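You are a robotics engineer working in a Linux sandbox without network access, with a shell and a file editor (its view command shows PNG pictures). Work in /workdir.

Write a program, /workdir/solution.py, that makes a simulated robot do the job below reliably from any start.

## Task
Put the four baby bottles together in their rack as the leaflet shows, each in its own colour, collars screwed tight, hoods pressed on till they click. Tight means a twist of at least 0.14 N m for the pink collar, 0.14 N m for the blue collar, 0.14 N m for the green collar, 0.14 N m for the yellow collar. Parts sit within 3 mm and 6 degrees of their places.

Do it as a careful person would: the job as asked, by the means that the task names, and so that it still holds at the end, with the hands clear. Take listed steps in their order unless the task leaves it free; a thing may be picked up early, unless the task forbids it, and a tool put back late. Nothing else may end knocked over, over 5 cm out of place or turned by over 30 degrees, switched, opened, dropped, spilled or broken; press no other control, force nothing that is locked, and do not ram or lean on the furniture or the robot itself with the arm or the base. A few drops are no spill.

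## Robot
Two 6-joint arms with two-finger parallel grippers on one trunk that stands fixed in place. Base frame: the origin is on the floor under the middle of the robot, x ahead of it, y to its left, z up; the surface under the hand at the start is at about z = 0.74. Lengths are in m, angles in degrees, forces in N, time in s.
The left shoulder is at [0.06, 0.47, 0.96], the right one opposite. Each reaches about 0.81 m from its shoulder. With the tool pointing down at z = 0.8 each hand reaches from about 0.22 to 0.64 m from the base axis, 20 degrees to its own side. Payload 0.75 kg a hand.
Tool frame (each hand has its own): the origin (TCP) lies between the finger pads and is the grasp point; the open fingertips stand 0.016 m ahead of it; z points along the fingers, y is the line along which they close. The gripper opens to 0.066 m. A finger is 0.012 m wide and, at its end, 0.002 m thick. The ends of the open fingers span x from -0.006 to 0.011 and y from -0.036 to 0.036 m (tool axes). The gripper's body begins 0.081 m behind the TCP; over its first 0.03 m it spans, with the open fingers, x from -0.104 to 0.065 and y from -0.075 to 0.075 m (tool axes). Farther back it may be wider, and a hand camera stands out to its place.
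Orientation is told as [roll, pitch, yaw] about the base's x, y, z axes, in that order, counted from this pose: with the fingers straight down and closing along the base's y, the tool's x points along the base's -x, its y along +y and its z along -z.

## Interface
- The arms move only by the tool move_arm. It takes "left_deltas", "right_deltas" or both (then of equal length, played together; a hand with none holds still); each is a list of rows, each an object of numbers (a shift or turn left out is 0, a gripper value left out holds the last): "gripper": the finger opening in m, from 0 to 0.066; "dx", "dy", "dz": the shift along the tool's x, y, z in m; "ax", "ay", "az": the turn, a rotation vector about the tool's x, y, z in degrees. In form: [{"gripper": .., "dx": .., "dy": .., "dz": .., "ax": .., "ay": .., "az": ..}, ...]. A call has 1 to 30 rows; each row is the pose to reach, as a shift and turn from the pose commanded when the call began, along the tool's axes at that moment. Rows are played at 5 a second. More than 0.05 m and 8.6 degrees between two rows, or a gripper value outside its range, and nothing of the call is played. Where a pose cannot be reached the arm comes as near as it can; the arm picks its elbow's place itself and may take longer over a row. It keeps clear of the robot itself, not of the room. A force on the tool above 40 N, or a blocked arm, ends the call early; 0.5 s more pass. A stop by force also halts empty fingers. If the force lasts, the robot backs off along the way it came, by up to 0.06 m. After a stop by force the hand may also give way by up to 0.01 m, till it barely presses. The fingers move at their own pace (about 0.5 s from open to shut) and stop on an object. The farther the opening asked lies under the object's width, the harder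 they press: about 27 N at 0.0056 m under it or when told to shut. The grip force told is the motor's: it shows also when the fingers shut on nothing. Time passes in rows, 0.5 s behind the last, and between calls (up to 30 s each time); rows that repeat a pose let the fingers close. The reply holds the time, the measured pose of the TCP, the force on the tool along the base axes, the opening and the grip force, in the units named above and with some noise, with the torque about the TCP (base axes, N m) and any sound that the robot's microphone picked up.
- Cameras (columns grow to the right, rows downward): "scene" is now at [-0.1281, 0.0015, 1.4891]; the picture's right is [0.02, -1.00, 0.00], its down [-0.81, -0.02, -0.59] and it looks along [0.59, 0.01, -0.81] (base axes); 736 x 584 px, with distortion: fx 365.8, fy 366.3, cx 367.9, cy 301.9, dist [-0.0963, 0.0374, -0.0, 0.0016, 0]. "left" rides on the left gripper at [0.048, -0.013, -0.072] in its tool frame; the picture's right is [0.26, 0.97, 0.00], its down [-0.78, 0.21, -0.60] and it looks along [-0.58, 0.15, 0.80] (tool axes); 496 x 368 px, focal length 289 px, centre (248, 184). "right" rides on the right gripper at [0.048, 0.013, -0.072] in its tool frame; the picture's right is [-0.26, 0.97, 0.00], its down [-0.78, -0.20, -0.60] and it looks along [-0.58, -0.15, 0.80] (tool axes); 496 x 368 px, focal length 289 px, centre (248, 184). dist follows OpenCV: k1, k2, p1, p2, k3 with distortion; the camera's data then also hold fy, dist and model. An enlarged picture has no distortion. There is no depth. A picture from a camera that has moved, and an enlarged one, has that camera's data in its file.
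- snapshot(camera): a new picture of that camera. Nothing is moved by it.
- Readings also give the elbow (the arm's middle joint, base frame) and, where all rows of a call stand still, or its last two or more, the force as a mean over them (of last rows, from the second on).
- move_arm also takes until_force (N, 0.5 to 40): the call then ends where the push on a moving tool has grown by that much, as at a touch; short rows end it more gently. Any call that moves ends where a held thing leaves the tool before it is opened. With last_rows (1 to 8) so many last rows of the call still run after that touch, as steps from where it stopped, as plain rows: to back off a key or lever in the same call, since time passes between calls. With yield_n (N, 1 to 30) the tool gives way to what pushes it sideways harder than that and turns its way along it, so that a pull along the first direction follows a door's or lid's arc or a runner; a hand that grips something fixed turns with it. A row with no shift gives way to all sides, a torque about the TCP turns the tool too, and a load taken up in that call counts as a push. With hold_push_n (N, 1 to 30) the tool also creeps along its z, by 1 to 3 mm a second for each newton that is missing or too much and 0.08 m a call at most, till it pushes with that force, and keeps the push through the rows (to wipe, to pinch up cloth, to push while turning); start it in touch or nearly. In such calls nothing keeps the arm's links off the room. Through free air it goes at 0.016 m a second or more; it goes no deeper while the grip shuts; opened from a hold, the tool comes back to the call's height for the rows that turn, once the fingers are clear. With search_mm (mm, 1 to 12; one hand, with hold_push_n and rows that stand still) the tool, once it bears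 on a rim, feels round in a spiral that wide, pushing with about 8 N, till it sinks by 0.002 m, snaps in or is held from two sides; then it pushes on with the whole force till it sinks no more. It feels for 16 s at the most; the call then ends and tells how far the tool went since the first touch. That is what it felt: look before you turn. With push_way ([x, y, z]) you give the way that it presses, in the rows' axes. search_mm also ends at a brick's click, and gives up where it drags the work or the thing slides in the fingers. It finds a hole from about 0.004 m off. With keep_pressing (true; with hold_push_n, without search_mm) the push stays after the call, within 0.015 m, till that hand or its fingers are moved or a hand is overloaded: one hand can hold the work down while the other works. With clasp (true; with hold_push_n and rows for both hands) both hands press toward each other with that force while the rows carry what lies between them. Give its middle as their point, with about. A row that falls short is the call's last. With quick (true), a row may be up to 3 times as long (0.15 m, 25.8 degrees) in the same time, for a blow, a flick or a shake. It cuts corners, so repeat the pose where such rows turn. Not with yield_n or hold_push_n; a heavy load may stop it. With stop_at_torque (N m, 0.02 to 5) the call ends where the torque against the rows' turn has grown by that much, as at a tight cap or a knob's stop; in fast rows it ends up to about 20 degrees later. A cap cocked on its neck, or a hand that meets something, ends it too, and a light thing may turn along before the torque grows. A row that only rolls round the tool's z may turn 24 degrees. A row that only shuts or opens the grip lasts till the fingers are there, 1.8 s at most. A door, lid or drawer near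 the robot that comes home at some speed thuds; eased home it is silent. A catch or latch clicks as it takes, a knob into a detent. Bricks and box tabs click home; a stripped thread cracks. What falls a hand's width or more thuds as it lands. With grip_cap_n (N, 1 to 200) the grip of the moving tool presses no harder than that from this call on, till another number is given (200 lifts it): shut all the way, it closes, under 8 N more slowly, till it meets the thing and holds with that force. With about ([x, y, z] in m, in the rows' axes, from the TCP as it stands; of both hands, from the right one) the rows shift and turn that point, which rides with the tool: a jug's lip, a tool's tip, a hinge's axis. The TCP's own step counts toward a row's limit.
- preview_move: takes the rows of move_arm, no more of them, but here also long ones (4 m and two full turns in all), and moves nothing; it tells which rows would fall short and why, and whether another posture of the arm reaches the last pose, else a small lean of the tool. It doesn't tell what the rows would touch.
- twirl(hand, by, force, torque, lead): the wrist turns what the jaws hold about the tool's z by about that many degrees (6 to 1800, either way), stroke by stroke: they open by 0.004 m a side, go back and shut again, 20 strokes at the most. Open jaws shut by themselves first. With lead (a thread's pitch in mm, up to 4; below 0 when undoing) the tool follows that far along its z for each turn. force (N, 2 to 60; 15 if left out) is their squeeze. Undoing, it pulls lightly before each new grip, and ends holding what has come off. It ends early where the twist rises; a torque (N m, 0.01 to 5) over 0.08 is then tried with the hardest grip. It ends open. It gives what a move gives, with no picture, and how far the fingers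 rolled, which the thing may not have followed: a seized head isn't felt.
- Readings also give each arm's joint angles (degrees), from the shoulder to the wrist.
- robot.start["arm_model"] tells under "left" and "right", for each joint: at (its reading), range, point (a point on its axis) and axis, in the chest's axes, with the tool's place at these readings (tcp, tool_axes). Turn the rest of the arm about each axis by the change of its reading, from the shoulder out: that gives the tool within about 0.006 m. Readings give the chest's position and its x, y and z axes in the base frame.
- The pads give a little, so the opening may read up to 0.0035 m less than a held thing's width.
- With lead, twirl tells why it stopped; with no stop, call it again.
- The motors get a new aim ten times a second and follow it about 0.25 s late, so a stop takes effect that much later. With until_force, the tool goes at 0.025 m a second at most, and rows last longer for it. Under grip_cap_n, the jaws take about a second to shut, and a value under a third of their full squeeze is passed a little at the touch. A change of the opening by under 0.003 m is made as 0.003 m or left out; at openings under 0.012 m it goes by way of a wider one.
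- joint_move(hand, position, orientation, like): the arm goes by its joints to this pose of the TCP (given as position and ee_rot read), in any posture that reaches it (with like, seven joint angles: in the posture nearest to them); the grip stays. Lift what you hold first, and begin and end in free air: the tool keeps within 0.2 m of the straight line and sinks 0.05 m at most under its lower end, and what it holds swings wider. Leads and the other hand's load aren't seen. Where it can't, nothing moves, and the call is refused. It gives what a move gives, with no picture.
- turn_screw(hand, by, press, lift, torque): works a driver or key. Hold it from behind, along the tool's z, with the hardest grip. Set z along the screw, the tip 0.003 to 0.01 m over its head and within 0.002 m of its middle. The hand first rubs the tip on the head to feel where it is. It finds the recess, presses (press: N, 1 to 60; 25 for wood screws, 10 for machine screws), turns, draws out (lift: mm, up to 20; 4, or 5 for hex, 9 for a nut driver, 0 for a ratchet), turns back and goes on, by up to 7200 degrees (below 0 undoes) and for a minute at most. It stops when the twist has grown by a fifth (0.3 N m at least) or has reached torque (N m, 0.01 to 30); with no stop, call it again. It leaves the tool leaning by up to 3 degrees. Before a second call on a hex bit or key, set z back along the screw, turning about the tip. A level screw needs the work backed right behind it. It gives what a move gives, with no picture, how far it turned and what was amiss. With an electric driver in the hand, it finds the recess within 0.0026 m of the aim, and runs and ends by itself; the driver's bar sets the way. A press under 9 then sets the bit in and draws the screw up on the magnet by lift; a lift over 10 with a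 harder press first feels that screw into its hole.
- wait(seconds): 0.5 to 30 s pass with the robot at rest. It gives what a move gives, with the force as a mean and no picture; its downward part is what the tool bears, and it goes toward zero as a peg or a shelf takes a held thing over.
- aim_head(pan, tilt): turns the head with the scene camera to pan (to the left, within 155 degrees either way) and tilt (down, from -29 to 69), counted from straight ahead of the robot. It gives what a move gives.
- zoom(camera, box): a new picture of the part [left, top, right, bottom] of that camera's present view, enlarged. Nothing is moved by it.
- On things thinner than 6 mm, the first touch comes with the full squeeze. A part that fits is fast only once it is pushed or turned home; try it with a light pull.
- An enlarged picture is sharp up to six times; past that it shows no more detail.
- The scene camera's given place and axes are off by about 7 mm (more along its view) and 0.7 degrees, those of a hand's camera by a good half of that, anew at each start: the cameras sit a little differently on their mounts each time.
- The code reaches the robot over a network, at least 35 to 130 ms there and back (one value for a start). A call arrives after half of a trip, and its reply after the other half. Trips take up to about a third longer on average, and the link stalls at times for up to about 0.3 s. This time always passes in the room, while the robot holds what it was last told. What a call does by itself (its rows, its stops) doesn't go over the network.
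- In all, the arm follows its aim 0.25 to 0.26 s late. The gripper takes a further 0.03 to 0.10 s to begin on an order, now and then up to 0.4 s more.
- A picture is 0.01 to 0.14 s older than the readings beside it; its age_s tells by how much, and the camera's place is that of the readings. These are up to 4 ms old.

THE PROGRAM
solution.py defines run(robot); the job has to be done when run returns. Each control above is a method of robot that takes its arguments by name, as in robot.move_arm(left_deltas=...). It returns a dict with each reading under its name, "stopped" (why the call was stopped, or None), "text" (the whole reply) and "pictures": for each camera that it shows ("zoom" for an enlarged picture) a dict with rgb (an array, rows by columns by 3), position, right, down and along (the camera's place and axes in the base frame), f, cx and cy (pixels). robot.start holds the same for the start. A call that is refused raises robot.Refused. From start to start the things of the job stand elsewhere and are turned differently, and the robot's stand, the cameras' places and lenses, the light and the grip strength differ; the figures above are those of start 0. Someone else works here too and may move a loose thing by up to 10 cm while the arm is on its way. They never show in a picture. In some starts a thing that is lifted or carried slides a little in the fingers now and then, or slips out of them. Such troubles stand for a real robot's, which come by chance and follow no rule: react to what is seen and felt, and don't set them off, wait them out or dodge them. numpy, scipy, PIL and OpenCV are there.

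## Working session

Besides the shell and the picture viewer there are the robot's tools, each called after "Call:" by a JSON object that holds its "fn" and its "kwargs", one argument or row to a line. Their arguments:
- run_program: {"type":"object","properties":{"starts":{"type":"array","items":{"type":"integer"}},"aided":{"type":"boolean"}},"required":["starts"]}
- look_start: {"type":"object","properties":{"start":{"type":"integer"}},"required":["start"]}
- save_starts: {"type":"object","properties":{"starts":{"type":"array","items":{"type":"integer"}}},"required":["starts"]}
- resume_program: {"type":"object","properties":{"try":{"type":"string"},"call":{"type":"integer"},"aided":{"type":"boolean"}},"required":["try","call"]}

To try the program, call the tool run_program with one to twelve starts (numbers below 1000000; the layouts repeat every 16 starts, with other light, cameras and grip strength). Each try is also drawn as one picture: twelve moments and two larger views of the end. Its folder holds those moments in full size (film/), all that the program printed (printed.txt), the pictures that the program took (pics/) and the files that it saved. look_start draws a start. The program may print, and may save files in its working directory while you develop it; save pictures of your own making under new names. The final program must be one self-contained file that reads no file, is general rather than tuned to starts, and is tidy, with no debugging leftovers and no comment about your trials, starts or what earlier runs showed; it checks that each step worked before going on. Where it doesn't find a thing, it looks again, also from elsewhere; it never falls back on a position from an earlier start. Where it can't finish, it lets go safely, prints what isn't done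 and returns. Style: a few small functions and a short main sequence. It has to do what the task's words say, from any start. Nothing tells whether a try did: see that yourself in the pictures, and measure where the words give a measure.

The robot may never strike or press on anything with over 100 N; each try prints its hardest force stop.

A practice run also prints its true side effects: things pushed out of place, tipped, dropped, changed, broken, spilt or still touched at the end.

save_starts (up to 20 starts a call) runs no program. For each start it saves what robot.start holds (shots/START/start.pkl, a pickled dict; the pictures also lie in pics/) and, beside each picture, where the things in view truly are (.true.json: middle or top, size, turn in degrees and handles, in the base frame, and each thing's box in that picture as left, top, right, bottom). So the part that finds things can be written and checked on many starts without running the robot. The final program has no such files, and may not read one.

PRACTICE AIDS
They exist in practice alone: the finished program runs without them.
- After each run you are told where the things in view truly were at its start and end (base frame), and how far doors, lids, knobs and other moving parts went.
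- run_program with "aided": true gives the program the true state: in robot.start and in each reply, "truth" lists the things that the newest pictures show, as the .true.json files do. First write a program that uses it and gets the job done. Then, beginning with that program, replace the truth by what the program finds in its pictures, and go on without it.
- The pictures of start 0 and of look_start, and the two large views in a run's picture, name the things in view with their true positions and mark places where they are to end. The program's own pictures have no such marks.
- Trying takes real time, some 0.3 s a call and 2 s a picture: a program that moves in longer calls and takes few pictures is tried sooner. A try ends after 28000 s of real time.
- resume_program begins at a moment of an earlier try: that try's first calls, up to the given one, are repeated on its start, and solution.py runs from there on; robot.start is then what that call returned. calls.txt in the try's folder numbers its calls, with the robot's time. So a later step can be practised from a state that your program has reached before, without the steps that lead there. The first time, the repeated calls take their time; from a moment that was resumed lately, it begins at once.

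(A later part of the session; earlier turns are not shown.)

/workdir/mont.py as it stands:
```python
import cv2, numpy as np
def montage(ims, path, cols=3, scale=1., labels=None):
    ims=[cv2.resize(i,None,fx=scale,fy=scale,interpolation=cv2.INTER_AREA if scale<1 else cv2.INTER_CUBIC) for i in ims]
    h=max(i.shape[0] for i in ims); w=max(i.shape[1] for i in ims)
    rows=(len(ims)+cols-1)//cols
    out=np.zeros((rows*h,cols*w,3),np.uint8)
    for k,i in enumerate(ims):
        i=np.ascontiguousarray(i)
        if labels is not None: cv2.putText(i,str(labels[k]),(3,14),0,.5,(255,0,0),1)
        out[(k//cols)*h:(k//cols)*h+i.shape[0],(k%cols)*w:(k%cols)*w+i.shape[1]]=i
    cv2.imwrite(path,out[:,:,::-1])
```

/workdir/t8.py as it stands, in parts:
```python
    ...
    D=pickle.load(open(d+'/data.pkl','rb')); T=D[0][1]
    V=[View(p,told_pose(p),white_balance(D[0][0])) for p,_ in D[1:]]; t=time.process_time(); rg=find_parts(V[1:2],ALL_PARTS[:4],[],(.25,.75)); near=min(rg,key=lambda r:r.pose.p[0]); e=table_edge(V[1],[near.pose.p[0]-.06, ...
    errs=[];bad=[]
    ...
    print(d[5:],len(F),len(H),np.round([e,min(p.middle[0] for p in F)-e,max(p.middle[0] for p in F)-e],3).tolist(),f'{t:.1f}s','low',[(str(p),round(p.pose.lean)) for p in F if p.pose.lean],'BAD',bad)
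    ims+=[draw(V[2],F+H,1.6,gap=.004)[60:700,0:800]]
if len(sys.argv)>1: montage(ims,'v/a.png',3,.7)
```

```bash
cd /workdir && cat src/g_bench* src/i_work*
```

```text
# ---------------------------------------------------------------- what stands where

class Bench:
    """The loose parts, the vent holders, and for each colour the stack that has grown on its ring."""

    def __init__(self, rig):
        self.rig, self.loose, self.holders, self.stacks = rig, [], [], {}
        self.edge, self.askew, self.done, self.surveyed = 0.2, [], set(), 0  # surveyed: the stacks' height by then
        self.missed, self.decoys = [], []  # finds that a closer look did not bear out, once and twice
        self.failed, self.vacant = [], []  # grasps that did not work; spots that parts were taken from

    def carrier(self):
        return next((arm for arm in self.rig.arms if arm.held), None)

    def find(self, kind, colours):
        """The loose parts of this kind that fit one of these stacks; those that sit askew on a stack come first."""
        return [part for part in self.askew or self.loose if part.kind == kind and part.colour in (kind, *colours)]

    def replace(self, part, found):
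        self.loose, self.askew = ([found if other is part else other for other in parts if found or other is not part]
                                  for parts in (self.loose, self.askew))

    def things(self, *but):
        return [t for t in self.loose + self.holders + sum(self.stacks.values(), []) if not any(t is b for b in but)]

    @property
    def span(self):
        return self.edge, self.edge + 0.42

    @property
    def rack(self):
        """The pose of the rack's middle, at the rings' foot."""
        feet = np.array([stack[0].pose.p for stack in self.stacks.values()])
        spokes = (feet - feet.mean(0)) @ [1, 1j, 0]
        return Pose(feet.mean(0), turn(UP * np.angle(-(spokes ** 4).sum(), deg=True) / 4))

    def place_rack(self, pose):
        rack = self.rack
        for colour, stack in self.stacks.items():
            foot = pose.out(np.sign(rack.into(stack[0].pose.p)) * [0.045, 0.045, 0])
            self.stacks[colour] = [part.shifted(foot - stack[0].pose.p) for part in stack]

    def wall(self, part):
        """The x behind which the leaflet may stand."""
        return max(self.edge + 0.35, part.middle[0] + 0.035)

    def go(self, arm, goal, opening=None):
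        park(self.rig.other(arm), self.things())
        travel(arm, goal, self.things(), opening)

    def overview(self):
        for arm in self.rig.arms:
            park(arm, self.things())
        return [self.rig.look(np.array([0.48, y, 0.77]), 0.48) for y in (0.03, 0.36, -0.35)]

    def find_rack(self):
        for _ in range(3):
            view = self.overview()[0]
            rings = find_parts([view], ALL_PARTS[:4], [], (0.25, 0.75))
            if len(rings) == 4 and all(abs(norm(r.middle - np.mean([r.middle for r in rings], 0)) - 0.0636) < 0.008 for r in rings):
                self.stacks = {ring.colour: [ring] for ring in rings}
                return view
        raise Trouble('the rack is not to be seen')

    def follow_rack(self, view):
        """Finds the stacks again if they no longer stand where they stood."""
        parts = sum(self.stacks.values(), [])
        if len(parts) == 4:
            self.find_rack()
        elif seek(view, parts, 0.004)[1] < 0.5:
            shift = seek(view, parts, 0.11)[0]
            for colour, stack in self.stacks.items():
                stack = [part.shifted(shift) for part in stack]
                shift_more = seek(view, stack, 0.02)[0]
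                self.stacks[colour] = [part.shifted(shift_more) for part in stack]
            self.askew = []
        self.place_rack(self.rack)

    def refine_rack(self, view, others=()):
        """Puts the rack's place right from a picture: by little, unless it has clearly moved.
        Gives how many of its parts show."""
        self.place_rack(self.rack.shifted(UP * (RING_FOOT - self.rack.p[2])))
        rack, marks = self.rack, [part for stack in self.stacks.values() for part in stack[:-1][:1] + stack[-1:]]
        found, J, r = sightings(view, marks, 0.014, [*self.things(*marks), *others]), [], []
        for i, place, weight in found:
            turns = np.c_[np.cross(UP, marks[i].middle - rack.p), np.cross(marks[i].middle - view.pose.p, np.eye(3))]
            J.append(weight @ view.pose.R.T @ np.c_[np.eye(3), np.radians(turns) * 1000])
            r.append(weight @ (view.pose.into(marks[i].middle) - place) * 1000)
        wobble = [0.25 if view.arm else 0.02] * 3  # of the camera
        for spread in ([8, 8, 0.6, 4], [1.3, 1.3, 0.6, 0.8]):
            step = robust_step(np.vstack([np.diag(1 / np.array(spread + wobble)), *J]), np.concatenate([np.zeros(7), *r]))
            if norm(step[:4]) > (7 if view.arm else 0):
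                break
        self.place_rack(rack.turned(turn(UP * step[3]), rack.p).shifted(step[:3] / 1000))
        note('refine', None, None, ''.join(marks[i].kind[0] for i, _, _ in found), step)
        return len(found)

    def survey(self):
        views, wanted = self.overview(), list(ALL_PARTS)
        self.follow_rack(views[0])
        self.refine_rack(views[0])
        known = sum(self.stacks.values(), self.askew)
        for part in known + [arm.held for arm in self.rig.arms if arm.held]:
            wanted.remove((part.kind, part.colour))
        self.loose = find_parts(views, wanted, known + self.decoys, self.span) + self.askew
        self.holders = [holder for view in views[::2] for holder in find_holders(view, self.span)]
        self.surveyed = min(map(len, self.stacks.values()))
        note('survey', views, self.things(), len(self.loose), 'of', len(wanted), len(self.holders))
        return views


def sightings(view, marks, radius, hiders=()):
    """Where the marks' middles lie in the camera's axes: (index, place, weight matrix) for each clear one."""
    shown = [mark for mark in marks if view.shows(view.pixel(mark.middle), 0)]
    shift = seek(view, shown, radius, hiders)[0] if shown else np.zeros(3)
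    marks, found = [mark.shifted(shift) for mark in marks], []
    for index, mark in enumerate(marks):
        if view.shows(view.pixel(mark.middle), 5):
            others = [*hiders, *(m for m in marks if m is not mark)]
            shift, score = seek(view, [mark], 0.002 + radius / 4, others)
            part, share, noise = fit([view], mark.shifted(shift), [10, 10, 10, 0.01, 0.01], others)
            if score > 0.45 and share > 0.55:
                noise = 4 * noise + dict(bottle=1.5, hood=0.8).get(part.kind, 0.3) ** 2 * np.eye(3)
                found.append((index, view.pose.into(part.middle), np.linalg.cholesky(np.linalg.inv(noise)).T @ view.pose.R))
    return found


def fingertips(arm, views):
    """The upper corners of the open fingers: where they are on the tool, and where its camera shows them."""
    lens, grey, found = views[0].seen_from(arm.eye()), np.sort([view.rgb.max(2) for view in views], 0)[-2].astype(np.uint8), []
    for side in (-1, 1):
        corner = TIP_CORNERS[0] + [0, side * OPEN / 2, 0]
        pixel, *along_edges = lens.pixel(corner + np.array([[0, 0, 0], [-0.01, 0, 0], [0.002, side * 0.004, -0.01]]))
        left, top = (pixel - 35).astype(int)
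        dark = cv2.threshold(grey[top:top + 70, left:left + 70], 0, 1, cv2.THRESH_BINARY_INV + cv2.THRESH_OTSU)[1]
        _, labels, boxes, _ = cv2.connectedComponentsWithStats(dark)
        points = np.argwhere(labels == 1 + boxes[1:, 4].argmax())[:, ::-1] + [left, top]
        found.append((corner, points[np.argsort(points @ unit(pixel - along_edges).sum(0))[-2:]].mean(0)))
    return lens, *map(np.array, zip(*found))


def adjust(rig, marks, seen, tips):
    """Finds the errors of the arms and the head, and the marks' places, that explain all sightings."""
    guess = np.r_[rig.left.errors, rig.right.errors, rig.errors, np.ravel([mark.middle * 1000 for mark in marks])]
    spread = np.r_[Arm.SPREAD, Arm.SPREAD, 5, 5, 12, 0.5, 0.5, 0.5]
    levels = 1000 * np.array([stances(mark.kind, True)[0][1] for mark in marks])
    leeway = np.array([0.5 if mark.kind == 'ring' else 2 for mark in marks])

    def misses(x):
        errors, middles = {rig.left: x[:17], rig.right: x[17:34]}, x[40:].reshape(-1, 3)
        out = [x[:40] / spread, (middles[:, 2] - levels) / leeway, (x[40:] - guess[40:]) / 30]
        for view, found in seen:
            arm = view.arm
            eye = arm.real(view.q, errors[arm])[0] @ arm.eye(errors[arm]) if arm else rig.eye(x[34:40])
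            out += [weight @ (eye.into(middles[i] / 1000) - place) * 1000 for i, place, weight in found]
        for arm, (lens, corners, pixels) in tips.items():
            out += list((lens.seen_from(arm.eye(errors[arm])).pixel(corners) - pixels) / 0.7)
        return np.concatenate(out)

    x = guess
    for _ in range(3):
        r = misses(x)
        x = x + robust_step(np.array([misses(x + 0.01 * e) - r for e in np.eye(len(x))]).T / 0.01, r)
    rig.left.errors, rig.right.errors, rig.errors = x[:17], x[17:34], x[34:40]
    note('adjust', None, None, [len(f) for _, f in seen], np.percentile(abs(misses(x)[40 + 4 * len(marks):]), [50, 90, 100]), x[34:40], misses(x)[-8:] * 0.7)
    return [mark.shifted(middle / 1000 - mark.middle) for mark, middle in zip(marks, x[40:].reshape(-1, 3))]


def calibrate(bench):
    """Looks at the parts from many poses, to learn how far the arms' and cameras' readings are off."""
    rig, views = bench.rig, bench.survey()
    rings = [stack[0] for stack in bench.stacks.values()]
    marks = rings + [part for part in bench.loose if part.kind != 'vent' and part.pose.lean < 1]
    seen = [(view, sightings(view, marks, 0.003)) for view in views]
    rack, tips = bench.rack.p, {}
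    for arm in rig.arms:
        own = np.mean([mark.middle for mark in marks if (mark.middle[1] - rack[1]) * arm.shoulder[1] > 0], 0)
        for count, (point, reach, z, tilt, roll) in enumerate((
                (rack, 0.52, 0.95, 0, 0), (rack, 0.58, 0.9, 15, 0), (rack, 0.54, 0.91, 0, 80), (rack, 0.54, 0.91, 0, -80),
                (own, 0.5, 0.94, 0, -90), (own, 0.42, 0.94, 0, 0), (own, 0.5, 0.94, 0, 90), (own, 0.44, 0.93, 25, 0))):
            way = (point - arm.shoulder) * [1, 1, 0]
            point = arm.shoulder * [1, 1, 0] + unit(way) * min(norm(way), reach) + UP * z
            bench.go(arm, arm.facing(np.minimum(point, [bench.edge + 0.26, 9, 9]), tilt, roll=roll), OPEN)
            view = arm.look()
            seen.append((view, sightings(view, marks, 0.06 if count < 2 else 0.03)))
            note('cal', view, marks, len(seen[-1][1]))
            if count == 7:
                tips[arm] = fingertips(arm, [view for view, _ in seen[-8:]])
            if count in (0, 1, 3, 7):
                marks = adjust(rig, marks, seen, tips)
        if sum(len(found) > 0 for view, found in seen if view.arm is arm) < 5:
            raise Trouble(f'the {arm.side} hand\'s camera makes out too few parts')


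def look_round(bench):
    """Finds the rack, the table's edge and the parts, before and after the calibration."""
    rig = bench.rig
    rig.call('aim_head', pan=0, tilt=48)
    rig.head = rig.robot.snapshot(camera='scene')['pictures']['scene']
    for step in (calibrate, Bench.survey):
        view = bench.find_rack()
        middles = np.array([stack[0].middle for stack in bench.stacks.values()])
        bench.edge = table_edge(view, (middles[:, 0].min() - 0.055, middles[:, 1].mean()))
        step(bench)
    bench.edge = max(bench.edge, min(part.middle[0] for part in bench.loose) - 0.1)


# ---------------------------------------------------------------- drawing the rack within reach

WALL = Grip(0.007, 0.006, 20)


def rack_goal(bench):
    """A place near the table's edge, as near to the robot's middle as the trays leave room for."""
    rack, ys = bench.rack.p, np.array([part.middle[1] for part in bench.loose])
    right, left = ys[ys < rack[1]].max(initial=-1) + 0.15, ys[ys > rack[1]].min(initial=1) - 0.15
    return Pose([bench.edge + 0.085, np.clip(0, right, left) if right < left else (right + left) / 2, rack[2]])


def pinch_plan(bench, goal):
    """The arm, a ring's colour, and a pinch on that ring's wall by which the rack can be drawn to the goal."""
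    shift, options = goal @ bench.rack.inv(), []
    for arm, (colour, (ring,)), tilt in itertools.product(bench.rig.arms, bench.stacks.items(), range(0, 56, 5)):
        pinches = [Pose(ring.pose.p, bench.rack.R) @ spin @ tool_on(WALL.height, tilt).shifted([0, side * 0.029, 0])
                   for side in (-1, 1) for spin in SPINS[1::2]]  # at these angles the wall lies flat between the pads
        costs = pose_costs(arm, pinches, WALL.width, bench.things(ring))
        costs += pose_costs(arm, [shift @ grasp for grasp in pinches], WALL.width, bench.loose)
        options += [(cost + 0.15 * abs(tilt - 10), arm, colour, grasp) for cost, grasp in zip(costs, pinches) if cost < np.inf]
    for _, arm, colour, grasp in sorted(options, key=lambda option: option[0])[:100]:
        first, last = arm.posture(grasp), arm.posture(shift @ grasp)
        if first is not None and last is not None and abs(last - first).max() < 120:
            return arm, colour, bench.rack.inv() @ grasp
    raise Trouble('the rack is out of reach')


def draw_rack(bench):
    """Slides the empty rack to where both hands reach all of its rings."""
    for leeway in (0.012, 0.014, 0.018, 0.025):
        goal = rack_goal(bench)
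        note('rack', None, None, bench.rack.p, heading(bench.rack.R[:, 0]), goal.p, bench.edge)
        if norm(goal.p - bench.rack.p) + 0.001 * abs(heading(bench.rack.R[:, 0])) < leeway:
            return
        arm, colour, tool = pinch_plan(bench, goal)
        bench.go(arm, viewpoint(arm, (bench.rack @ tool).shifted(UP * 0.09), bench.stacks[colour][0]), OPEN)
        locate(bench, arm.look(), colour)
        rack, ring = bench.rack, bench.stacks[colour][0]
        arm.glide(arm.within_reach((rack @ tool).shifted(UP * 0.07)))
        if not take_hold(arm, ring, WALL, rack @ tool, UP * 0.022, bench.things(ring)):
            raise Trouble('the fingers do not get hold of the rack')
        arm.held = None
        arm.move(*[Pose(rack.p + share * (goal.p - rack.p) * [1, 1, 0], turn(turn_of(rack.R) * (1 - share))) @ tool
                   for share in np.linspace(0.1, 1, 10)], step=0.008)
        note('drawn', None, None, arm.side, round(180 - tool.lean), (arm.pose.p - (goal @ tool).p) * 1000, arm.force, arm.held_width, arm.width)
        let_go(arm, 0.04)
        bench.survey()


# ---------------------------------------------------------------- screwing and pressing

LEDGE = 0.0135  # the step of a collar above its foot: the fingertips bear on it, and later the hood
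THREAD = 0.0055  # how far a collar goes down till it seats
PITCH = 0.004
ROUND_COLLAR = 0.059  # an opening that clears a collar
TIGHT = 0.15  # N m
FRICTION = 0.05  # N m: the most that the wrist's own friction adds to a reading


def bearing(height, tilt):
    """The tool's pose in a part's axes in which its fingertips bear on a face at this height."""
    tool = tool_on(height, tilt)
    tip = tool.out(np.array([PAD[0] + min(tilt, 10) * 0.0004, 0, 0.016]))
    return tool.shifted(-tip * [1, 1, 0])


def stroke_plan(bench, colour):
    """The arm, the tool's pose on the collar, and the angles of the longest stroke round the bottle."""
    stack, options = bench.stacks[colour], []
    for arm, tilt in itertools.product(bench.rig.arms, range(0, 31, 5)):
        tool, middle = bearing(LEDGE, tilt), heading(stack[-1].pose.p - arm.shoulder)
        for half in range(120, 19, -10):
            angles = middle + np.arange(half, -half - 1, -5)
            poses = [Pose(stack[-1].pose.p, turn(UP * angle)) @ tool for angle in angles[::2]]
            if max(map(arm.stretch, poses)) < 0.588:
                cost = pose_costs(arm, poses, 0.04, bench.things(*stack), lift=0).max()
                if cost < 20 and all(arm.posture(pose) is not None for pose in (poses[0], poses[-1])):
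                    options.append((300 / half + 0.4 * tilt + 0.3 * cost, arm, tool, angles))
                    break
    if not options:
        raise Trouble(f'the {stack[-1]} is out of reach')
    return min(options, key=lambda option: option[0])[1:]


def grip_collar(arm, pose, ledge):
    """Closes the fingertips round the collar's upper part, slides them down onto its step, and grips hard.
    Takes how far the step is thought to lie above the pose, and gives how far it does."""
    for widest in (0.0468, 0.0468, 0.049, 0.049, 0.049, 0.054, 0.054):
        arm.settle(pose.shifted(UP * (ledge + 0.003)), 0.0018)
        arm.shut(5)
        height = arm.pose.p[2] - pose.p[2]
        note('ledge', None, None, round(ledge * 1000, 1), (arm.pose.p - pose.p) * 1000, arm.width, arm.force)
        if 0.04 < arm.width < widest:
            arm.move(pose, pose, push=12)
            note('slid', None, None, (arm.pose.p - pose.p) * 1000, arm.width, arm.force)
            arm.grip(0, grip_cap_n=200)
            return np.clip(arm.pose.p[2] - pose.p[2], -0.001, 0.0035)
        ledge = max(ledge, height - 0.0005) if arm.width > 0.04 else min(ledge, height - 0.005)
        arm.grip(ROUND_COLLAR)
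    raise Trouble('the fingers do not find the collar\'s step')


def stroke(arm, poses, push):
    """Turns the collar through the poses, pressing the bottle into its ring so that it does not turn along.
    Gives the number of poses passed and the twists read on the way."""
    twists, passed, level = [], 0, arm.pose.p[2]
    while arm.push and passed < len(poses) - 1 and max(twists, default=0) < TIGHT + 0.11 and arm.pose.p[2] < level + 0.004:
        run = poses[passed + 1:passed + 9]
        stopped = arm.move(*run, push=push, stop_at_torque=0.3)['stopped'] or ''
        note('turn', None, None, passed, push, (arm.pose.p - run[-1].p) * 1000, round(arm.twist, 2), np.array(arm.rig.last[arm.side + '_torque']) @ arm.chain(arm.q)[0].R, arm.force, arm.width, arm.push)
        twists += [arm.twist] if arm.push else [0.3] if 'torque' in stopped else []
        passed += len(run) if arm.push else 0
    return passed, twists


def face(bench, arm, colour, pose):
    """Goes near the pose and looks at the stack's top part. Gives how far that lies from where it was thought to."""
    top = bench.stacks[colour][-1]
    bench.go(arm, viewpoint(arm, pose, top), OPEN)
    if locate(bench, arm.look(), colour) < 0.3:
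        check_seat(bench, arm, colour, bench.stacks[colour].pop())
        raise Trouble(f'the {top} does not sit where it sat')
    return bench.stacks[colour][-1].pose.p - top.pose.p


def screw(bench, colour):
    """Screws a collar down, stroke by stroke, till it is tight."""
    arm, tool, angles = stroke_plan(bench, colour)
    hover = Pose(bench.stacks[colour][-1].pose.p + UP * 0.06, turn(UP * angles.mean())) @ tool
    arm.glide(arm.within_reach(hover.shifted(face(bench, arm, colour, hover))), grip=ROUND_COLLAR)
    *_, teat, collar = bench.stacks[colour]
    lowest = teat.pose.p[2] + SEATS['collar'] - THREAD
    note('strokes', None, collar, arm.side, round(180 - tool.lean), len(angles) * 5 - 5)
    turned, passed = (lowest + THREAD - collar.pose.p[2]) / PITCH * 360, len(angles) // 2
    ledge, push, idle, firm = 0.0005, 27, [], []
    while turned < 1500:
        heights = np.maximum(collar.pose.p[2] - np.arange(len(angles)) * PITCH / 72, lowest)
        poses = [Pose([*collar.pose.p[:2], z], turn(UP * angle)) @ tool for z, angle in zip(heights, angles)]
        arm.move(*[pose.shifted(UP * 0.011) for pose in poses[passed:0:-4] + poses[:1]])
        ledge, running = grip_collar(arm, poses[0], ledge), heights[-1] > lowest
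        passed, twists = stroke(arm, poses, 12 if running else push)
        (idle if running else firm).extend(twists)
        if not running:
            push = np.clip(push + (-4 if 'force' in str(bench.rig.last['stopped']) else 2), 19, 31)
        turned, above = turned + max(5 * passed, 40), (arm.pose @ tool.inv()).p[2] - lowest
        collar = bench.stacks[colour][-1] = collar.shifted(UP * (heights[passed] - heights[0]))
        let_go(arm, 0.009, ROUND_COLLAR)
        twist = max(np.mean(firm[-3:]), firm[-1] - 0.05) - np.clip(np.median(idle or FRICTION), 0.02, FRICTION) if firm else 0
        note('stroke', arm.look(), collar, round(turned), round(above * 1000, 1), round(twist, 2))
        if twist > TIGHT and turned > 530 and abs(above) < 0.0035:
            bench.done.add(str(collar))
            return
    raise Trouble(f'the {collar} does not get tight')


def press(bench, colour):
    """Presses a hood down with the fingertips till it clicks. One that stays high counts as loose again."""
    rig, stack, options = bench.rig, bench.stacks[colour], []
    hood = stack[-1]
    for arm, tilt in itertools.product(rig.arms, range(0, 41, 5)):
        poses = all_round(hood.pose, bearing(hood.shape.height, tilt))
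        cost, pose = cheapest(arm, poses, pose_costs(arm, poses, 0.01, bench.things(*stack)))
        options.append((cost + 0.4 * tilt - 2 * (not arm.parked), arm, pose))
    _, arm, pose = min(options, key=lambda option: option[0])
    if pose is None:
        raise Trouble(f'the {hood} is out of reach')
    pose = pose.shifted(face(bench, arm, colour, pose.shifted(UP * 0.03)))
    arm.glide(pose.shifted(UP * 0.01))
    arm.grip(0.016, grip_cap_n=200)
    arm.settle(pose.shifted(UP * 0.01), 0.0015, 3)
    arm.move(pose, step=0.005)
    for push in (6, 12, 18, 24, 29, 33):
        arm.move(pose, pose, push=push)
        note('press', None, None, arm.side, round(180 - pose.lean), push, (arm.pose.p - pose.p) * 1000, arm.force, rig.clicked, arm.push)
        if rig.clicked or not arm.push:
            break
    above = arm.pose.p[2] - pose.p[2]
    arm.move(pose, pose.shifted(UP * 0.03), step=0.01)
    if not rig.clicked:
        bench.askew += [bench.stacks[colour].pop().shifted(UP * above)] if above > 0.0035 else []
        raise Trouble(f'the {hood} does not click')
    rig.clicked = False
    bench.done.add(str(hood))
```

```bash
cd /workdir && cat src/h_handle* src/z_main*
```

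```text
# ---------------------------------------------------------------- picking up

SEATS = dict(bottle=-0.0005, vent=0.0553, teat=0.045, collar=-0.0078, hood=0.0145)  # above the foot of the part below


def seated(bench, kind, colour):
    """A part of this kind as it would sit on the stack."""
    return Part(kind, kind if kind in TINTS else colour, Pose(bench.stacks[colour][-1].pose.p + UP * SEATS[kind]))


def put_costs(bench, arm, kind, colour, tool):
    poses = all_round(seated(bench, kind, colour).pose, tool)
    return poses, pose_costs(arm, poses, FROM_ABOVE[kind].width, bench.things(*bench.stacks[colour]))


def grasps(kind, standing):
    """The grips for a part that stands or has fallen, each with a tilt and the tool's pose on the part."""
    for tilt in range(0, 46, 5) if standing else (*range(25, MOST_TILT, 5), *range(-25, -MOST_TILT, -5)):
        yield FROM_ABOVE[kind], tilt, tool_on(FROM_ABOVE[kind].height, tilt)
    for grip, least, most in [] if standing else FROM_ANY_SIDE[kind]:
        for tilt in (side * angle for angle in range(least, most + 1, 10) for side in (1, -1) if not MOST_TILT < angle < 70):
            yield grip, tilt, tool_on(grip.height, tilt, tips=False)


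def plans(bench, arm, parts, colours, standing):
    """The ways to take one of the parts, each with the cost of the grasp and of getting the part to its place."""
    for grip, tilt, tool in grasps(parts[0].kind, standing):
        direct = abs(tilt) <= MOST_TILT
        puts = {c: put_costs(bench, arm, parts[0].kind, c, tool)[1].min() for c in colours if direct}
        for part in parts:
            cost = (min(puts[c] for c in colours if part.colour in (c, part.kind)) + 0.12 * abs(tilt - 12) if direct
                    else 20 + 0.3 * max(90 - abs(tilt), 0)) + 5 * (grip is not FROM_ABOVE[part.kind])
            poses = [pose for pose in all_round(part.pose, tool) if pose.lean > 130]
            for pose, more in zip(poses, pose_costs(arm, poses, grip.width, bench.things(part), bench.wall(part)) if poses else ()):
                more += sum(15 * (pose.R[:, 1] @ failed.R[:, 1]) ** 4 + 15 * (norm(turn_of(pose.R @ failed.R.T)) < 25)
                            for failed in bench.failed if norm(pose.p - failed.p) < 0.02)
                yield Plan(cost + more + (0 if standing else 0.1 * (180 - pose.lean) + 15 * abs(pose.R[2, 1])), arm, part, grip, pose)


def best_plan(bench, parts, colours):
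    options = []
    for arm, standing in itertools.product(bench.rig.arms, (True, False)):
        near = [part for part in parts if norm(part.middle - arm.shoulder) < 0.8 and (part.pose.lean < 35) == standing]
        options += plans(bench, arm, near, colours, standing) if near else []
    for plan in sorted(options, key=lambda plan: plan.cost)[:60]:
        if plan.cost < np.inf and plan.arm.posture(plan.grasp) is not None:
            return plan
    raise Trouble(f'there is no way to take the {parts[0]}')


def examine(bench, plan):
    """Looks at the part from above its grasp, and gives it as it is found there."""
    arm, part = plan.arm, plan.part
    top = max(part.columns()[:, 3].max(), FLOOR + 0.065)
    bench.go(arm, viewpoint(arm, plan.grasp.shifted(UP * (top + 0.02 - plan.grasp.out(TIP_CORNERS)[:, 2].min())), part), OPEN)
    view, others = arm.look(), bench.things(part)
    pixels = view.pixel(part.bulk + np.array(list(itertools.product(np.arange(-0.03, 0.03, 0.0025), repeat=2))) @ np.eye(3)[:2])
    shift, score = seek(view, [part], 0.012, others)
    options = [(part.shifted(shift), score, 0)]
    if part.kind == 'vent' and part.middle[2] < 0.8 or part.pose.lean > 35:
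        options += [guess[:3] for guess in guesses(view, part.kind, part.colour, pixels, part.kind == 'vent', others)]
    fits = [fit([view], found, [5, 5, 2.5, 8, 4] if found.pose.lean > 1 else [5, 5, 2, 0.1, 0.1], others)[:2] + (score,)
            for found, score, _ in options]
    found, share, score = max(fits, key=lambda f: f[1] + f[2])
    note('examine', view, found, ' '.join(f'({f[0].pose.lean:.0f} {f[0].pose.p[2]:.3f} {f[1]:.2f} {f[2]:.2f})' for f in fits), (found.middle - part.middle) * 1000)
    if score < 0.45 or share < 0.4:
        bench.replace(part, None)
        (bench.decoys if any(norm(part.middle - other.middle) < 0.01 for other in bench.missed) else bench.missed).append(part)
        raise Trouble(f'the {part} is not where it was')
    r, z = found.shape.skin.T
    sunk = FLOOR - (found.pose.out(np.outer(z, UP))[:, 2] - r * norm(found.pose.axis[:2])).min()
    if sunk > 0 and found.pose.lean > 35:  # one picture tells little of how far away a thing is
        found = found.shifted((view.pose.p - found.bulk) * sunk / (view.pose.p - found.bulk)[2])
    bench.replace(part, found)
    return found


def take_hold(arm, part, grip, grasp, back, others=()):
    """Comes in to the grasp from this far back, with a last look on the way, and shuts the fingers.
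    Gives whether they hold the part."""
    arm.grip(opening_for(grip.width), grip_cap_n=200)
    arm.glide(grasp.shifted(back))
    found, share, _ = fit([arm.look()], part, [1.5, 1.5, 1, 0.3, 0.3], others)
    note('last', arm.view, found, round(share, 2), (found.bulk - part.bulk) * 1000, arm.width)
    if share < 0.25:
        raise Trouble(f'the {part} is no longer there')
    grasp, soft = grasp.shifted(found.bulk - part.bulk), part.kind == 'teat'
    arm.settle(grasp.shifted(back), 0.0015, 3)
    arm.glide(grasp, step=0.008)
    if norm(arm.pose.p - grasp.p) < 0.0065:
        arm.settle(grasp, 0.0015, 2)
    note('at', None, None, (arm.pose.p - grasp.p) * 1000, arm.force)
    if norm(arm.pose.p - grasp.p) < 0.0055:
        arm.shut(grip.force)
    note('shut', None, None, arm.width, (arm.pose.p - grasp.p) * 1000)
    if not (-0.008 if soft else -0.0055) < arm.width - grip.width < (0.001 if soft else 0.005):
        arm.grip(opening_for(grip.width))
        arm.move(grasp.shifted(back), step=0.01)
        return False
    held = arm.pose.inv() @ found.pose
    held = held @ Pose([0, 0, 0], turn(UP * (heading(held.R[1]) - 90)))
    held = held.shifted([0, -held.out(UP * grip.height)[1], 0])
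    squash = 1 + soft * np.clip(0.95 - arm.width / grip.width, 0.04, 0.15) * np.array([0.4, -1, 0.25])
    arm.held, arm.held_width, arm.mishaps = Part(part.kind, part.colour, held, squash), arm.width, 0
    return True


def held_from_above(arm):
    return arm.held.pose.lean > 180 - MOST_TILT - 7


def check_hold(arm, others):
    """Looks how the part sits in the fingers, as it may have slid."""
    view, part = arm.look(), arm.load
    found, share, _ = fit([view], part, [1, 0.4, 1, 0.3, 0.4], others, axes=part.pose.R)
    slid = part.shifted(seek(view, [part], 0.012, others, part.pose.R.T[::2])[0])
    slid, better, _ = fit([view], slid, [3, 0.6, 4, 0.6, 5], others, (7, 5, 3, 2, 1.5, 1.5), part, part.pose.R)
    note('hold', view, found, round(share, 2), part.pose.R.T @ (found.pose.p - part.pose.p) * 1000, round(better, 2), part.pose.R.T @ (slid.pose.p - part.pose.p) * 1000, turn_of(slid.pose.R @ part.pose.R.T) @ part.pose.R, arm.width)
    arm.held = part.at(arm.pose.inv() @ (slid if better > share + 0.1 else found).pose)
    return view


def take(bench, parts, colours):
    """Picks up the handiest of the parts. Gives the arm that holds it."""
    plan = best_plan(bench, parts, colours)
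    for _ in range(3):
        before = plan
        plan = best_plan(bench, [examine(bench, plan)], colours)
        note('plan', None, plan.part, plan.arm.side, round(plan.cost, 1), round(180 - plan.grasp.lean), plan.grip.width, round(180 - (plan.part.pose.inv() @ plan.grasp).lean))
        if plan.arm is before.arm and norm(plan.grasp.p - before.grasp.p) < 0.012 and norm(turn_of(plan.grasp.R @ before.grasp.R.T)) < 35:
            break
    _, arm, part, grip, grasp = plan
    back = part.pose.axis * (part.shape.height - grip.height + 0.008) if part.pose.lean < 35 else -grasp.axis * 0.03
    if plan.arm is not before.arm or norm(turn_of(grasp.R @ arm.pose.R.T)) > 35:
        bench.go(arm, grasp.shifted(back + UP * 0.02))
    elif arm.pose.p[2] > grasp.p[2] + back[2] + 0.02:
        arm.glide(arm.within_reach(grasp.shifted(back * [1, 1, 0] + UP * (arm.pose.p[2] - grasp.p[2]))))
    if not take_hold(arm, part, grip, grasp, back, bench.things(part)):
        bench.failed.append(grasp)
        raise Trouble(f'the fingers do not get hold of the {part}')
    bench.replace(part, None)
    if part.in_holder:
        bench.holders.append(Part('holder', None, Pose([*part.pose.p[:2], FLOOR])))
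    elif part.middle[2] < FLOOR + 0.06:
        bench.vacant.append(part.middle)
    arm.glide(arm.within_reach(arm.pose.shifted(UP * 0.05)), step=0.012)
    check_hold(arm, bench.things())
    return arm


def meeting(bench, giver, taker, colours):
    """The giver's pose in free air, and the taker's pose on the part, in which it gets the part from above its top."""
    kind, options = giver.held.kind, []
    grip, mine = FROM_ABOVE[kind], giver.held.pose.inv()
    giver_points = cKDTree(mine.out(gripper_points(giver, giver.width, PLAY / 2)))
    frames = [Pose([min(bench.edge + 0.14, 0.44), 0, 0.99], turn([-np.sign(taker.shoulder[1]) * lean, 0, 0])) for lean in range(0, 101, 25)]

    def strains(arm, poses):
        return pose_costs(arm, poses, 0.03, bench.things(), bench.edge + 0.35, 0) + [
            12 * (1 + pose.axis[2]) + 8 * pose.axis[1] * np.sign(arm.shoulder[1]) for pose in poses]

    gives = [(frame, all_round(frame, mine), strains(giver, all_round(frame, mine))) for frame in frames]
    for tilt in (10, 20, 30, 40, -10, -20, -30, -40):
        tool = tool_on(grip.height, tilt)
        cost = min(put_costs(bench, taker, kind, c, tool)[1].min() for c in colours if giver.held.colour in (c, kind)) + 0.1 * abs(tilt - 15)
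        gaps = np.array([giver_points.query((spin @ tool).out(gripper_points(taker, grip.width, PLAY)))[0] for spin in SPINS])
        tight = np.maximum(0.01 - gaps.min(1), 0) * 2000 + np.maximum(0.045 - gaps[:, 60:].min(1), 0) * 400
        tight[gaps[:, 60:].min(1) < 0.028] = np.inf
        for frame, poses, a in gives:
            takes = all_round(frame, tool)
            b = strains(taker, takes)
            options += [(cost + a[i] + b[j] + tight[j - i], poses[i], takes[j], SPINS[j - i] @ tool)
                        for i, j in itertools.product(range(len(SPINS)), repeat=2)]
    for cost, give, get, tool in sorted(options, key=lambda option: option[0])[:300]:
        if cost < np.inf and giver.posture(give) is not None and taker.posture(get) is not None:
            note('meeting', None, giver.held, round(cost, 1), round(180 - mine.lean), round(180 - tool.lean), round(np.degrees(np.arccos(give.axis @ get.axis))), giver.posture(give), taker.posture(get))
            return give, tool
    raise Trouble(f'the hands cannot pass the {giver.held}')


def hand_over(bench, giver, colours):
    """Passes a part that was picked up lying to the other hand. Gives that arm."""
    taker, grip = bench.rig.other(giver), FROM_ABOVE[giver.held.kind]
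    give, tool = meeting(bench, giver, taker, colours)
    bench.go(giver, give)
    check_hold(giver, [])
    part, views = giver.load, []
    back = -(part.pose @ tool).axis * (part.shape.height - grip.height + 0.014)
    travel(taker, (part.pose @ tool).shifted(back + unit(back) * 0.07), bench.things(), OPEN)
    for extra in (0.025, 0):
        taker.glide((part.pose @ tool).shifted(back + unit(back) * extra), step=0.015)
        views.append(taker.look())
        shift, score = seek(views[-1], [part], 0.012, (), part.pose.R.T[:2])
        part, share, _ = fit(views, part.shifted(shift), [5, 5, 5, 5, 5])
        note('offered', views[-1], part, round(share, 2), (part.pose.p - giver.load.pose.p) * 1000, turn_of(part.pose.R @ giver.load.pose.R.T))
    if share < 0.4 or not take_hold(taker, part, grip, part.pose @ tool, back):
        raise Trouble(f'the {taker.side} hand does not get hold of the {part}')
    giver.held = None
    giver.grip(opening_for(giver.width))
    giver.glide(giver.pose.shifted(-giver.pose.axis * 0.06), step=0.012)
    giver.glide(giver.within_reach(giver.pose.shifted([0, np.sign(giver.shoulder[1]) * 0.1, 0])))
    park(giver, bench.things())
    check_hold(taker, [])
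    return taker


# ---------------------------------------------------------------- putting in place

def locate(bench, view, colour, others=()):
    """Puts the rack's place right from a picture, and then that of one stack's top part. Gives how well that fits."""
    count = bench.refine_rack(view, others)
    top = bench.stacks[colour][-1]
    found, share, _ = fit([view], top, [1.5, 1.5, 0.5, 0.1, 0.1], [*bench.things(top), *others])
    note('locate', view, found, round(share, 2), (found.pose.p - top.pose.p) * 1000)
    if count < 2 and share < 0.5:
        raise Trouble('the rack is not where it was')
    if share > 0.5 and top.kind not in ('ring', 'bottle'):
        bench.stacks[colour][-1] = top.shifted((found.pose.p - top.pose.p) * [1, 1, 0])
    return share


def side_view(arm, pose, target):
    """A pose near this one from which the target shows past the fingers and what they hold."""
    def worth(option):
        eye = option @ arm.eye()
        points = target.outline(eye.p, [arm.held.at(option @ arm.held.pose)])[0]
        shown = arm.view.sees(arm.view.seen_from(eye).pixel(points)[None]).sum() if len(points) else 0
        return shown / (len(target.outline(eye.p)[0]) + 1) - 2.5 * norm(option.p - pose.p)
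    return max((viewpoint(arm, pose.shifted(pose.R @ [x, y, 0] * [1, 1, 0]), target)
                for x in (0, 0.03, 0.06) for y in (-0.07, -0.05, -0.03, 0, 0.03, 0.05, 0.07)), key=worth)


def put_plan(bench, arm, colours):
    """The tool's pose that seats the held part, and the colour of that stack."""
    options = []
    for colour in (c for c in colours if arm.held.colour in (c, arm.held.kind)):
        poses, costs = put_costs(bench, arm, arm.held.kind, colour, arm.held.pose.inv())
        options.append((*cheapest(arm, poses, costs + [0.5 * (norm(turn_of(p.R @ arm.pose.R.T)) > 10) for p in poses]), colour))
    _, pose, colour = min(options, key=lambda option: option[0])
    if pose is None:
        raise Trouble(f'the {arm.held} cannot be brought to its place')
    return pose, colour


def put(bench, arm, colours):
    """Sets the held part on the stack where it belongs."""
    pose, colour = put_plan(bench, arm, colours)
    kind, foot = arm.held.kind, (pose @ arm.held.pose).p
    top = columns_of(thing for thing in bench.things() if norm((thing.middle - foot)[:2]) < 0.25)[:, 3].max()
    bench.go(arm, side_view(arm, pose.shifted(UP * (top + 0.015 - foot[2])), bench.stacks[colour][-1]))
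    view = check_hold(arm, bench.things())
    locate(bench, view, colour, [arm.load])
    pose, stack = put_plan(bench, arm, [colour])[0], columns_of(bench.stacks[colour])
    fingers, clear = pose.out(gripper_points(arm, arm.width)), stack[:, 3].max() + 0.006 - foot[2]
    drop = next(height for height in np.arange(0, 1, 0.001) if clearance(fingers + UP * height, stack) > 0.0015)
    arm.glide(arm.within_reach(pose.shifted(UP * (arm.pose.p[2] - pose.p[2]))), pose.shifted(UP * clear), step=0.02)
    bench.rig.clicked = False
    lower(arm, pose.shifted(UP * drop), clear - drop, 0 if drop else 3)
    let_go(arm, max(SHAPES[kind].height - FROM_ABOVE[kind].height, 0.02) + 0.015)
    if not check_seat(bench, arm, colour, seated(bench, kind, colour)):
        raise Trouble(f'the {kind} does not sit on the {colour} stack')
    bench.refine_rack(arm.view)


def lower(arm, pose, clear, push):
    """Lowers the held part from this height till the tool has its pose. If it lands on a rim, tries round about."""
    level, start = (pose @ arm.held.pose).p[2], clear
    for aside in (np.zeros(3), *(0.003 * spin.R[:, 0] for spin in SPINS[::4])):
        goal = pose.shifted(aside)
        arm.settle(goal.shifted(UP * start), 0.0008, 4, arm.held.pose.p)
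        note('above', None, None, (arm.load.pose.p - (pose @ arm.held.pose).p) * 1000)
        arm.move(goal.shifted(UP * min(start, 0.01)), step=0.005)
        if arm.load.pose.p[2] - level < 0.015:
            arm.move(goal, step=0.005)
            arm.move(goal, goal, push=push)
        note('down', arm.look(), arm.load, (arm.load.pose.p - (pose @ arm.held.pose).p) * 1000, arm.force)
        if arm.load.pose.p[2] - level < 0.004:
            return
        start = arm.load.pose.p[2] - level + 0.005
        arm.move(goal.shifted(UP * start), step=0.005)
    arm.move(pose.shifted(UP * clear), step=0.01)
    raise Trouble(f'the {arm.held} does not go down')


def let_go(arm, rise, opening=None):
    pose = arm.pose
    arm.move(pose, pose)
    arm.held = None
    arm.grip(opening or opening_for(arm.width))
    arm.move(arm.within_reach(pose.shifted(UP * rise)), step=0.012)


def set_down(bench, arm):
    """Sets the held part down on a free spot, standing or lying as the hand can."""
    check_hold(arm, bench.things())
    shape, things, options = arm.held.shape, bench.things(), [(np.inf, None)]
    for spot, (lean, height) in itertools.product([*bench.vacant, bench.rack.p + [0.135, 0, 0]], shape.rests()):
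        middle = np.r_[spot[:2], FLOOR + height + 0.002]
        rests = [Pose(middle, spin.R @ turn([0, lean, 0])) @ Pose(-shape.middle) for spin in SPINS[::2 if lean else len(SPINS)]]
        poses = [pose for rest in rests for pose in all_round(rest, arm.held.pose.inv()) if pose.lean > 130]
        crowding = 1000 * max(shape.bound - clearance(np.r_[spot[:2], 0][None], columns_of(things)), 0)
        if poses:
            options.append(cheapest(arm, poses, pose_costs(arm, poses, arm.width, things) + crowding + 0.2 * lean))
    pose = min(options, key=lambda option: option[0])[1]
    if pose is None:
        raise Trouble(f'there is no place to set the {arm.held} down')
    bench.go(arm, pose.shifted(UP * 0.06))
    arm.move(pose, step=0.008)
    note('set down', None, arm.load, arm.load.middle, round(arm.load.pose.lean))
    let_go(arm, 0.06)


def leaning(part):
    """The ways a part may sit askew."""
    pivot = part.bulk if part.kind == 'vent' else part.pose.p
    return [part.at(part.pose.turned(turn(spin.R[:, 0] * lean), pivot).shifted(UP * lean * 0.00012))
            for lean in dict(vent=(10, 20), teat=(13, 26), collar=(10,), hood=(12,)).get(part.kind, ()) for spin in SPINS[::2]]


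def check_seat(bench, arm, colour, part):
    """Looks whether the part sits so on the stack; in doubt, from a second side. One that sits askew counts as loose."""
    others, views, pose = bench.things(), [], arm.pose.shifted(UP * 0.01)
    for yaw in (0, 50 * np.sign(arm.shoulder[1])):
        arm.glide(viewpoint(arm, pose.turned(turn(UP * yaw), pose.p), part), grip=OPEN)
        views.append(arm.look())
        shift = seek(views[0], [part], 0.003, others)[0]
        upright, share, _ = fit(views, part.shifted(shift), [2, 2, 1.5] + [1.5 if leaning(part) else 0.1] * 2, others, prior=part)
        options = sorted(((option, *seek(views[0], [option], 0.003, others)) for option in leaning(part)), key=lambda o: -o[2])
        found, most = max([(upright, share + 0.1)] + [fit(views, option.shifted(shift), [3, 3, 3, 5, 5], others)[:2]
                                                     for option, shift, _ in options[:2]], key=lambda f: f[1])
        well = found.pose.lean < 7 and norm(found.bulk - part.bulk) < 0.006
        note('seat', views[-1], found, round(share, 2), round(most, 2), (found.bulk - part.bulk) * 1000, round(found.pose.lean, 1))
        if well and most > 0.7:
            break
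    if well and most > 0.4:
        bench.stacks[colour].append(part)
    elif most > 0.5:
        bench.askew.append(found)
    return well and most > 0.4


# ---------------------------------------------------------------- the job

ORDER = ('ring', 'bottle', 'vent', 'teat', 'collar', 'hood')
FASTEN = dict(collar=screw, hood=press)


def unfastened(bench, colour):
    top = bench.stacks[colour][-1]
    return top.kind in FASTEN and str(top) not in bench.done


def search(bench, kind, colours):
    """Looks for a missing part: on the stacks, and with the hands' cameras all over the table."""
    bench.decoys = []
    for colour in colours:
        part = seated(bench, kind, colour)
        arm = min(bench.rig.arms, key=lambda arm: norm(arm.shoulder - part.middle))
        bench.go(arm, arm.within_reach(arm.facing(part.pose.p + UP * (part.shape.height + 0.04), 10)))
        if check_seat(bench, arm, colour, part) or bench.askew:
            return
    for arm, (x, y) in itertools.product(bench.rig.arms, ((0.2, 0.05), (0.1, 0.22), (0.2, 0.35), (0.1, 0.5))):
        bench.go(arm, arm.within_reach(arm.facing(np.array([bench.edge + x, np.sign(arm.shoulder[1]) * y, 1.0]), -10)), OPEN)
        bench.loose += find_parts([arm.look()], {(kind, kind if kind in TINTS else c) for c in colours}, bench.things(), bench.span)
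        note('search', arm.view, bench.things())
        if bench.find(kind, colours):
            return
    raise Trouble(f'no {kind} is to be seen')


def next_move(bench):
    """Does the next thing that the leaflet asks for. Gives False if there is nothing left."""
    arm, level = bench.carrier(), min(map(len, bench.stacks.values()))
    colours = [colour for colour in COLOURS if len(bench.stacks[colour]) == level]
    to_fasten = [colour for colour in COLOURS if unfastened(bench, colour)]
    if arm and (to_fasten or arm.held.kind not in ORDER[level:level + 1]):
        set_down(bench, arm)
    elif to_fasten:
        FASTEN[bench.stacks[to_fasten[0]][-1].kind](bench, to_fasten[0])
    elif level == len(ORDER):
        return False
    elif level != bench.surveyed:
        bench.survey()
    elif arm or bench.find(ORDER[level], colours):
        arm = arm or take(bench, bench.find(ORDER[level], colours), colours)
        put(bench, arm if held_from_above(arm) else hand_over(bench, arm, colours), colours)
    else:
        search(bench, ORDER[level], colours)
    return True


def recover(bench, patience=1):
    """Frees the hands and looks anew. A part stays in the hand through this many troubles."""
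    for arm in bench.rig.arms:
        if not arm.held and not arm.parked:
            let_go(arm, 0.02)
    arm = bench.carrier()
    if arm:
        arm.mishaps += 1
        if arm.mishaps > patience:
            set_down(bench, arm)
    bench.survey()


def persist(bench, work, troubles):
    """Repeats the work as long as it says there is more, through up to this many troubles."""
    in_a_row = 0
    while troubles and in_a_row < 10:
        try:
            if in_a_row and bench.stacks:
                recover(bench)
            if not work(bench):
                return True
            in_a_row = 0
        except (Trouble, bench.rig.robot.Refused) as trouble:
            print(f'Trouble: {trouble}.')
            troubles, in_a_row = troubles - 1, in_a_row + 1
    return False


def report(bench):
    for colour in COLOURS:
        stack = bench.stacks.get(colour, [None])
        lacks = [f'{stack[-1].kind} not fastened'] if len(stack) > 1 and unfastened(bench, colour) else []
        lacks += [f'no {kind}' for kind in ORDER[len(stack):]]
        print(f'{colour}: ' + ('not done: ' + ', '.join(lacks) if lacks else 'done'))


def run(robot):
    bench = Bench(Rig(robot))
    if persist(bench, look_round, 3):
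        persist(bench, draw_rack, 4)
        persist(bench, next_move, 36)
        persist(bench, lambda bench: recover(bench, 0), 3)
    report(bench)
```

```bash
cd /workdir && sed 's/white_balance(D\[0\]\[0\])/1./' t8.py > t8b.py; (python3 t8b.py > t8b.out 2>&1 &  python3 t8.py > t8.out 2>&1; wait); echo NOWB; sed 's/low.*BAD/BAD/' t8b.out | cut -c1-260; echo WB; sed 's/low.*BAD/BAD/' t8.out | cut -c1-260
```

```text
NOWB
006_start1 24 3 [0.322, 0.087, 0.355] 2.2s BAD [('vent tube', [0.692, -0.234, 0.752], 70, 0)]
006_start10 24 1 [0.3, 0.089, 0.307] 2.0s BAD []
006_start11 24 2 [0.344, 0.088, 0.299] 2.2s BAD []
006_start4 24 2 [0.275, 0.078, 0.326] 1.8s BAD []
006_start5 24 3 [0.362, 0.077, 0.329] 2.2s BAD [('vent tube', [0.71, -0.283, 0.756], 70, 70)]
006_start6 24 2 [0.279, 0.086, 0.358] 1.8s BAD [('vent tube', [0.567, -0.275, 0.782], 0, 0)]
006_start8 24 3 [0.282, 0.08, 0.331] 2.4s BAD [('vent tube', [0.574, -0.249, 0.756], 70, 0)]
006_start9 23 2 [0.267, 0.077, 0.321] 1.7s BAD [('vent tube', [0.538, -0.385, 0.756], 70, 0)]
016_start16 24 2 [0.268, 0.082, 0.359] 1.8s BAD []
016_start18 24 2 [0.276, 0.084, 0.345] 1.9s BAD []
016_start23 24 2 [0.282, 0.087, 0.391] 3.6s BAD []
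016_start28 24 2 [0.378, 0.079, 0.32] 1.8s BAD [('green feeding bottle', [0.638, 0.39, 0.793], 0, 0)]
016_start29 24 1 [0.266, 0.022, 0.251] 1.9s BAD []
016_start30 24 0 [0.305, 0.073, 0.34] 4.0s BAD [('yellow feeding bottle', [0.691, 0.433, 0.789], 0, 180)]
WB
006_start1 24 3 [0.321, 0.088, 0.356] 2.2s BAD [('vent tube', [0.692, -0.234, 0.752], 70, 0)]
006_start10 24 1 [0.3, 0.089, 0.305] 2.0s BAD []
006_start11 24 2 [0.345, 0.087, 0.298] 2.0s BAD []
006_start4 24 2 [0.276, 0.078, 0.326] 1.9s BAD []
006_start5 24 3 [0.362, 0.077, 0.329] 2.2s BAD [('vent tube', [0.71, -0.283, 0.756], 70, 70)]
006_start6 24 2 [0.279, 0.086, 0.358] 1.8s BAD [('vent tube', [0.567, -0.275, 0.782], 0, 0)]
006_start8 24 3 [0.281, 0.081, 0.332] 2.4s BAD [('vent tube', [0.574, -0.249, 0.756], 70, 0)]
006_start9 23 2 [0.267, 0.078, 0.321] 1.7s BAD [('vent tube', [0.538, -0.385, 0.756], 70, 0)]
016_start16 24 2 [0.268, 0.083, 0.359] 1.8s BAD []
016_start18 24 2 [0.277, 0.083, 0.344] 1.9s BAD []
016_start23 24 2 [0.282, 0.088, 0.388] 4.1s BAD []
016_start28 24 2 [0.379, 0.078, 0.319] 2.0s BAD [('green feeding bottle', [0.638, 0.39, 0.793], 0, 0)]
016_start29 24 1 [0.266, 0.022, 0.25] 1.9s BAD []
016_start30 24 0 [0.305, 0.073, 0.34] 4.2s BAD [('yellow feeding bottle', [0.691, 0.433, 0.789], 0, 180)]
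```

```bash
cd /workdir && cat dev.py && sed 's/ims+=\[draw(V\[2\],F+H,1.6,gap=.004)\[60:700,0:800\]\]/ims+=[draw(V[0],F+H,1.6,gap=.004)]/' t8.py > t8c.py && sed -i "s/montage(ims,'v\/a.png',3,.7)/montage(ims,'v\/a.png',2,.8)/" t8c.py && python3 t8c.py 28,30,29
```

```text
import glob, pickle, json, sys
def note(tag, view, part, *info): print('  ', tag, part if not isinstance(part, list) else '', *info)
exec('\n'.join(open(f).read() for f in sorted(glob.glob('/workdir/src/*.py'))), globals())
from mont import montage
np.set_printoptions(precision=2,suppress=True,linewidth=170)
def unplain(t): return t and Part(t[0], t[1], Pose(t[2], t[3]), *t[4:])
def loadpic(path):
    p=json.load(open(path[:-4]+'.json')); p['rgb']=cv2.imread(path)[:,:,::-1].copy(); return p
def draw(view, parts, scale=1, col=(255,0,0), im=None, gap=.002):
    if im is None: im = cv2.resize(view.rgb.astype(np.uint8), None, fx=scale, fy=scale, interpolation=cv2.INTER_CUBIC)
    for s in parts:
        for u in view.pixel(s.outline(view.pose.p,[o for o in parts if o is not s],gap)[0]):
            if np.abs(u).max() < 1e4: cv2.circle(im, tuple(int(a) for a in np.round(((u + .5) * scale - .5) * 16)), 12, col, -1, cv2.LINE_AA, 4)
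    return im
def truth_parts(T):
    out=[]
    for t in T:
        n=t['name'].split(); kind={'tube':'vent'}.get(n[-1],n[-1]); col=n[0] if n[0] in COLOURS else kind
        if kind=='rack':
            R=turn([0,0,t['yaw']+90])
            out+=[Part('ring',c,Pose(np.r_[t['centre'][:2],.769-SHAPES['ring'].height]+R@[a*.045,b*.045,0])) for c,a,b in (('pink',1,1),('blue',1,-1),('green',-1,1),('yellow',-1,-1))]
        elif t['tilt']==0: out.append(Part(kind,col,Pose(np.r_[t['centre'][:2],t['foot_top_z'][0]])))
    return out
def shot_view(s):
    if 'jpg' in s: s=dict(s,rgb=cv2.imdecode(s['jpg'],1))
    v=View(s,Pose(s['p'],s['R']),1.); v.tag=s['tag']; v.tool=s['tool'] and Pose(*s['tool']); v.side=s['side']; v.width=s.get('width'); v.q=s.get('q'); v.parts=[unplain(p) for p in s.get('parts',[])]; v.truth=s.get('truth'); return v
def run_data(name):
    D=pickle.load(open(glob.glob(f'/workdir/runs/{name}*/data.pkl')[0] if name[-1]=='_' else f'/workdir/runs/{name}/data.pkl','rb')); return D
def bench_of(D, call):
    class R: start=D['start']
    rig=Rig(R); bench=Bench(rig); S=D['states'][call]
    rig.errors, rig.head = S['errors'], D['head']
    for a, s in zip(rig.arms, S['arms']): a.__dict__.update(s); a.held = unplain(s['held']); a.q=a.aim.copy()
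    bench.loose, bench.holders, bench.askew = ([unplain(p) for p in S[k]] for k in ('loose', 'holders', 'askew'))
    bench.stacks = {c: [unplain(p) for p in s] for c, s in S['stacks'].items()}; bench.edge, bench.done = S['edge'], S['done']
    return bench
016_start28 24 2 [0.379, 0.078, 0.319] 1.9s low [('vent', 70), ('vent', 70)] BAD [('green feeding bottle', [0.638, 0.39, 0.793], 0, 0)]
016_start29 24 1 [0.266, 0.022, 0.25] 1.9s low [] BAD []
016_start30 24 0 [0.305, 0.073, 0.34] 4.1s low [('yellow bottle', 180)] BAD [('yellow feeding bottle', [0.691, 0.433, 0.789], 0, 180)]
```

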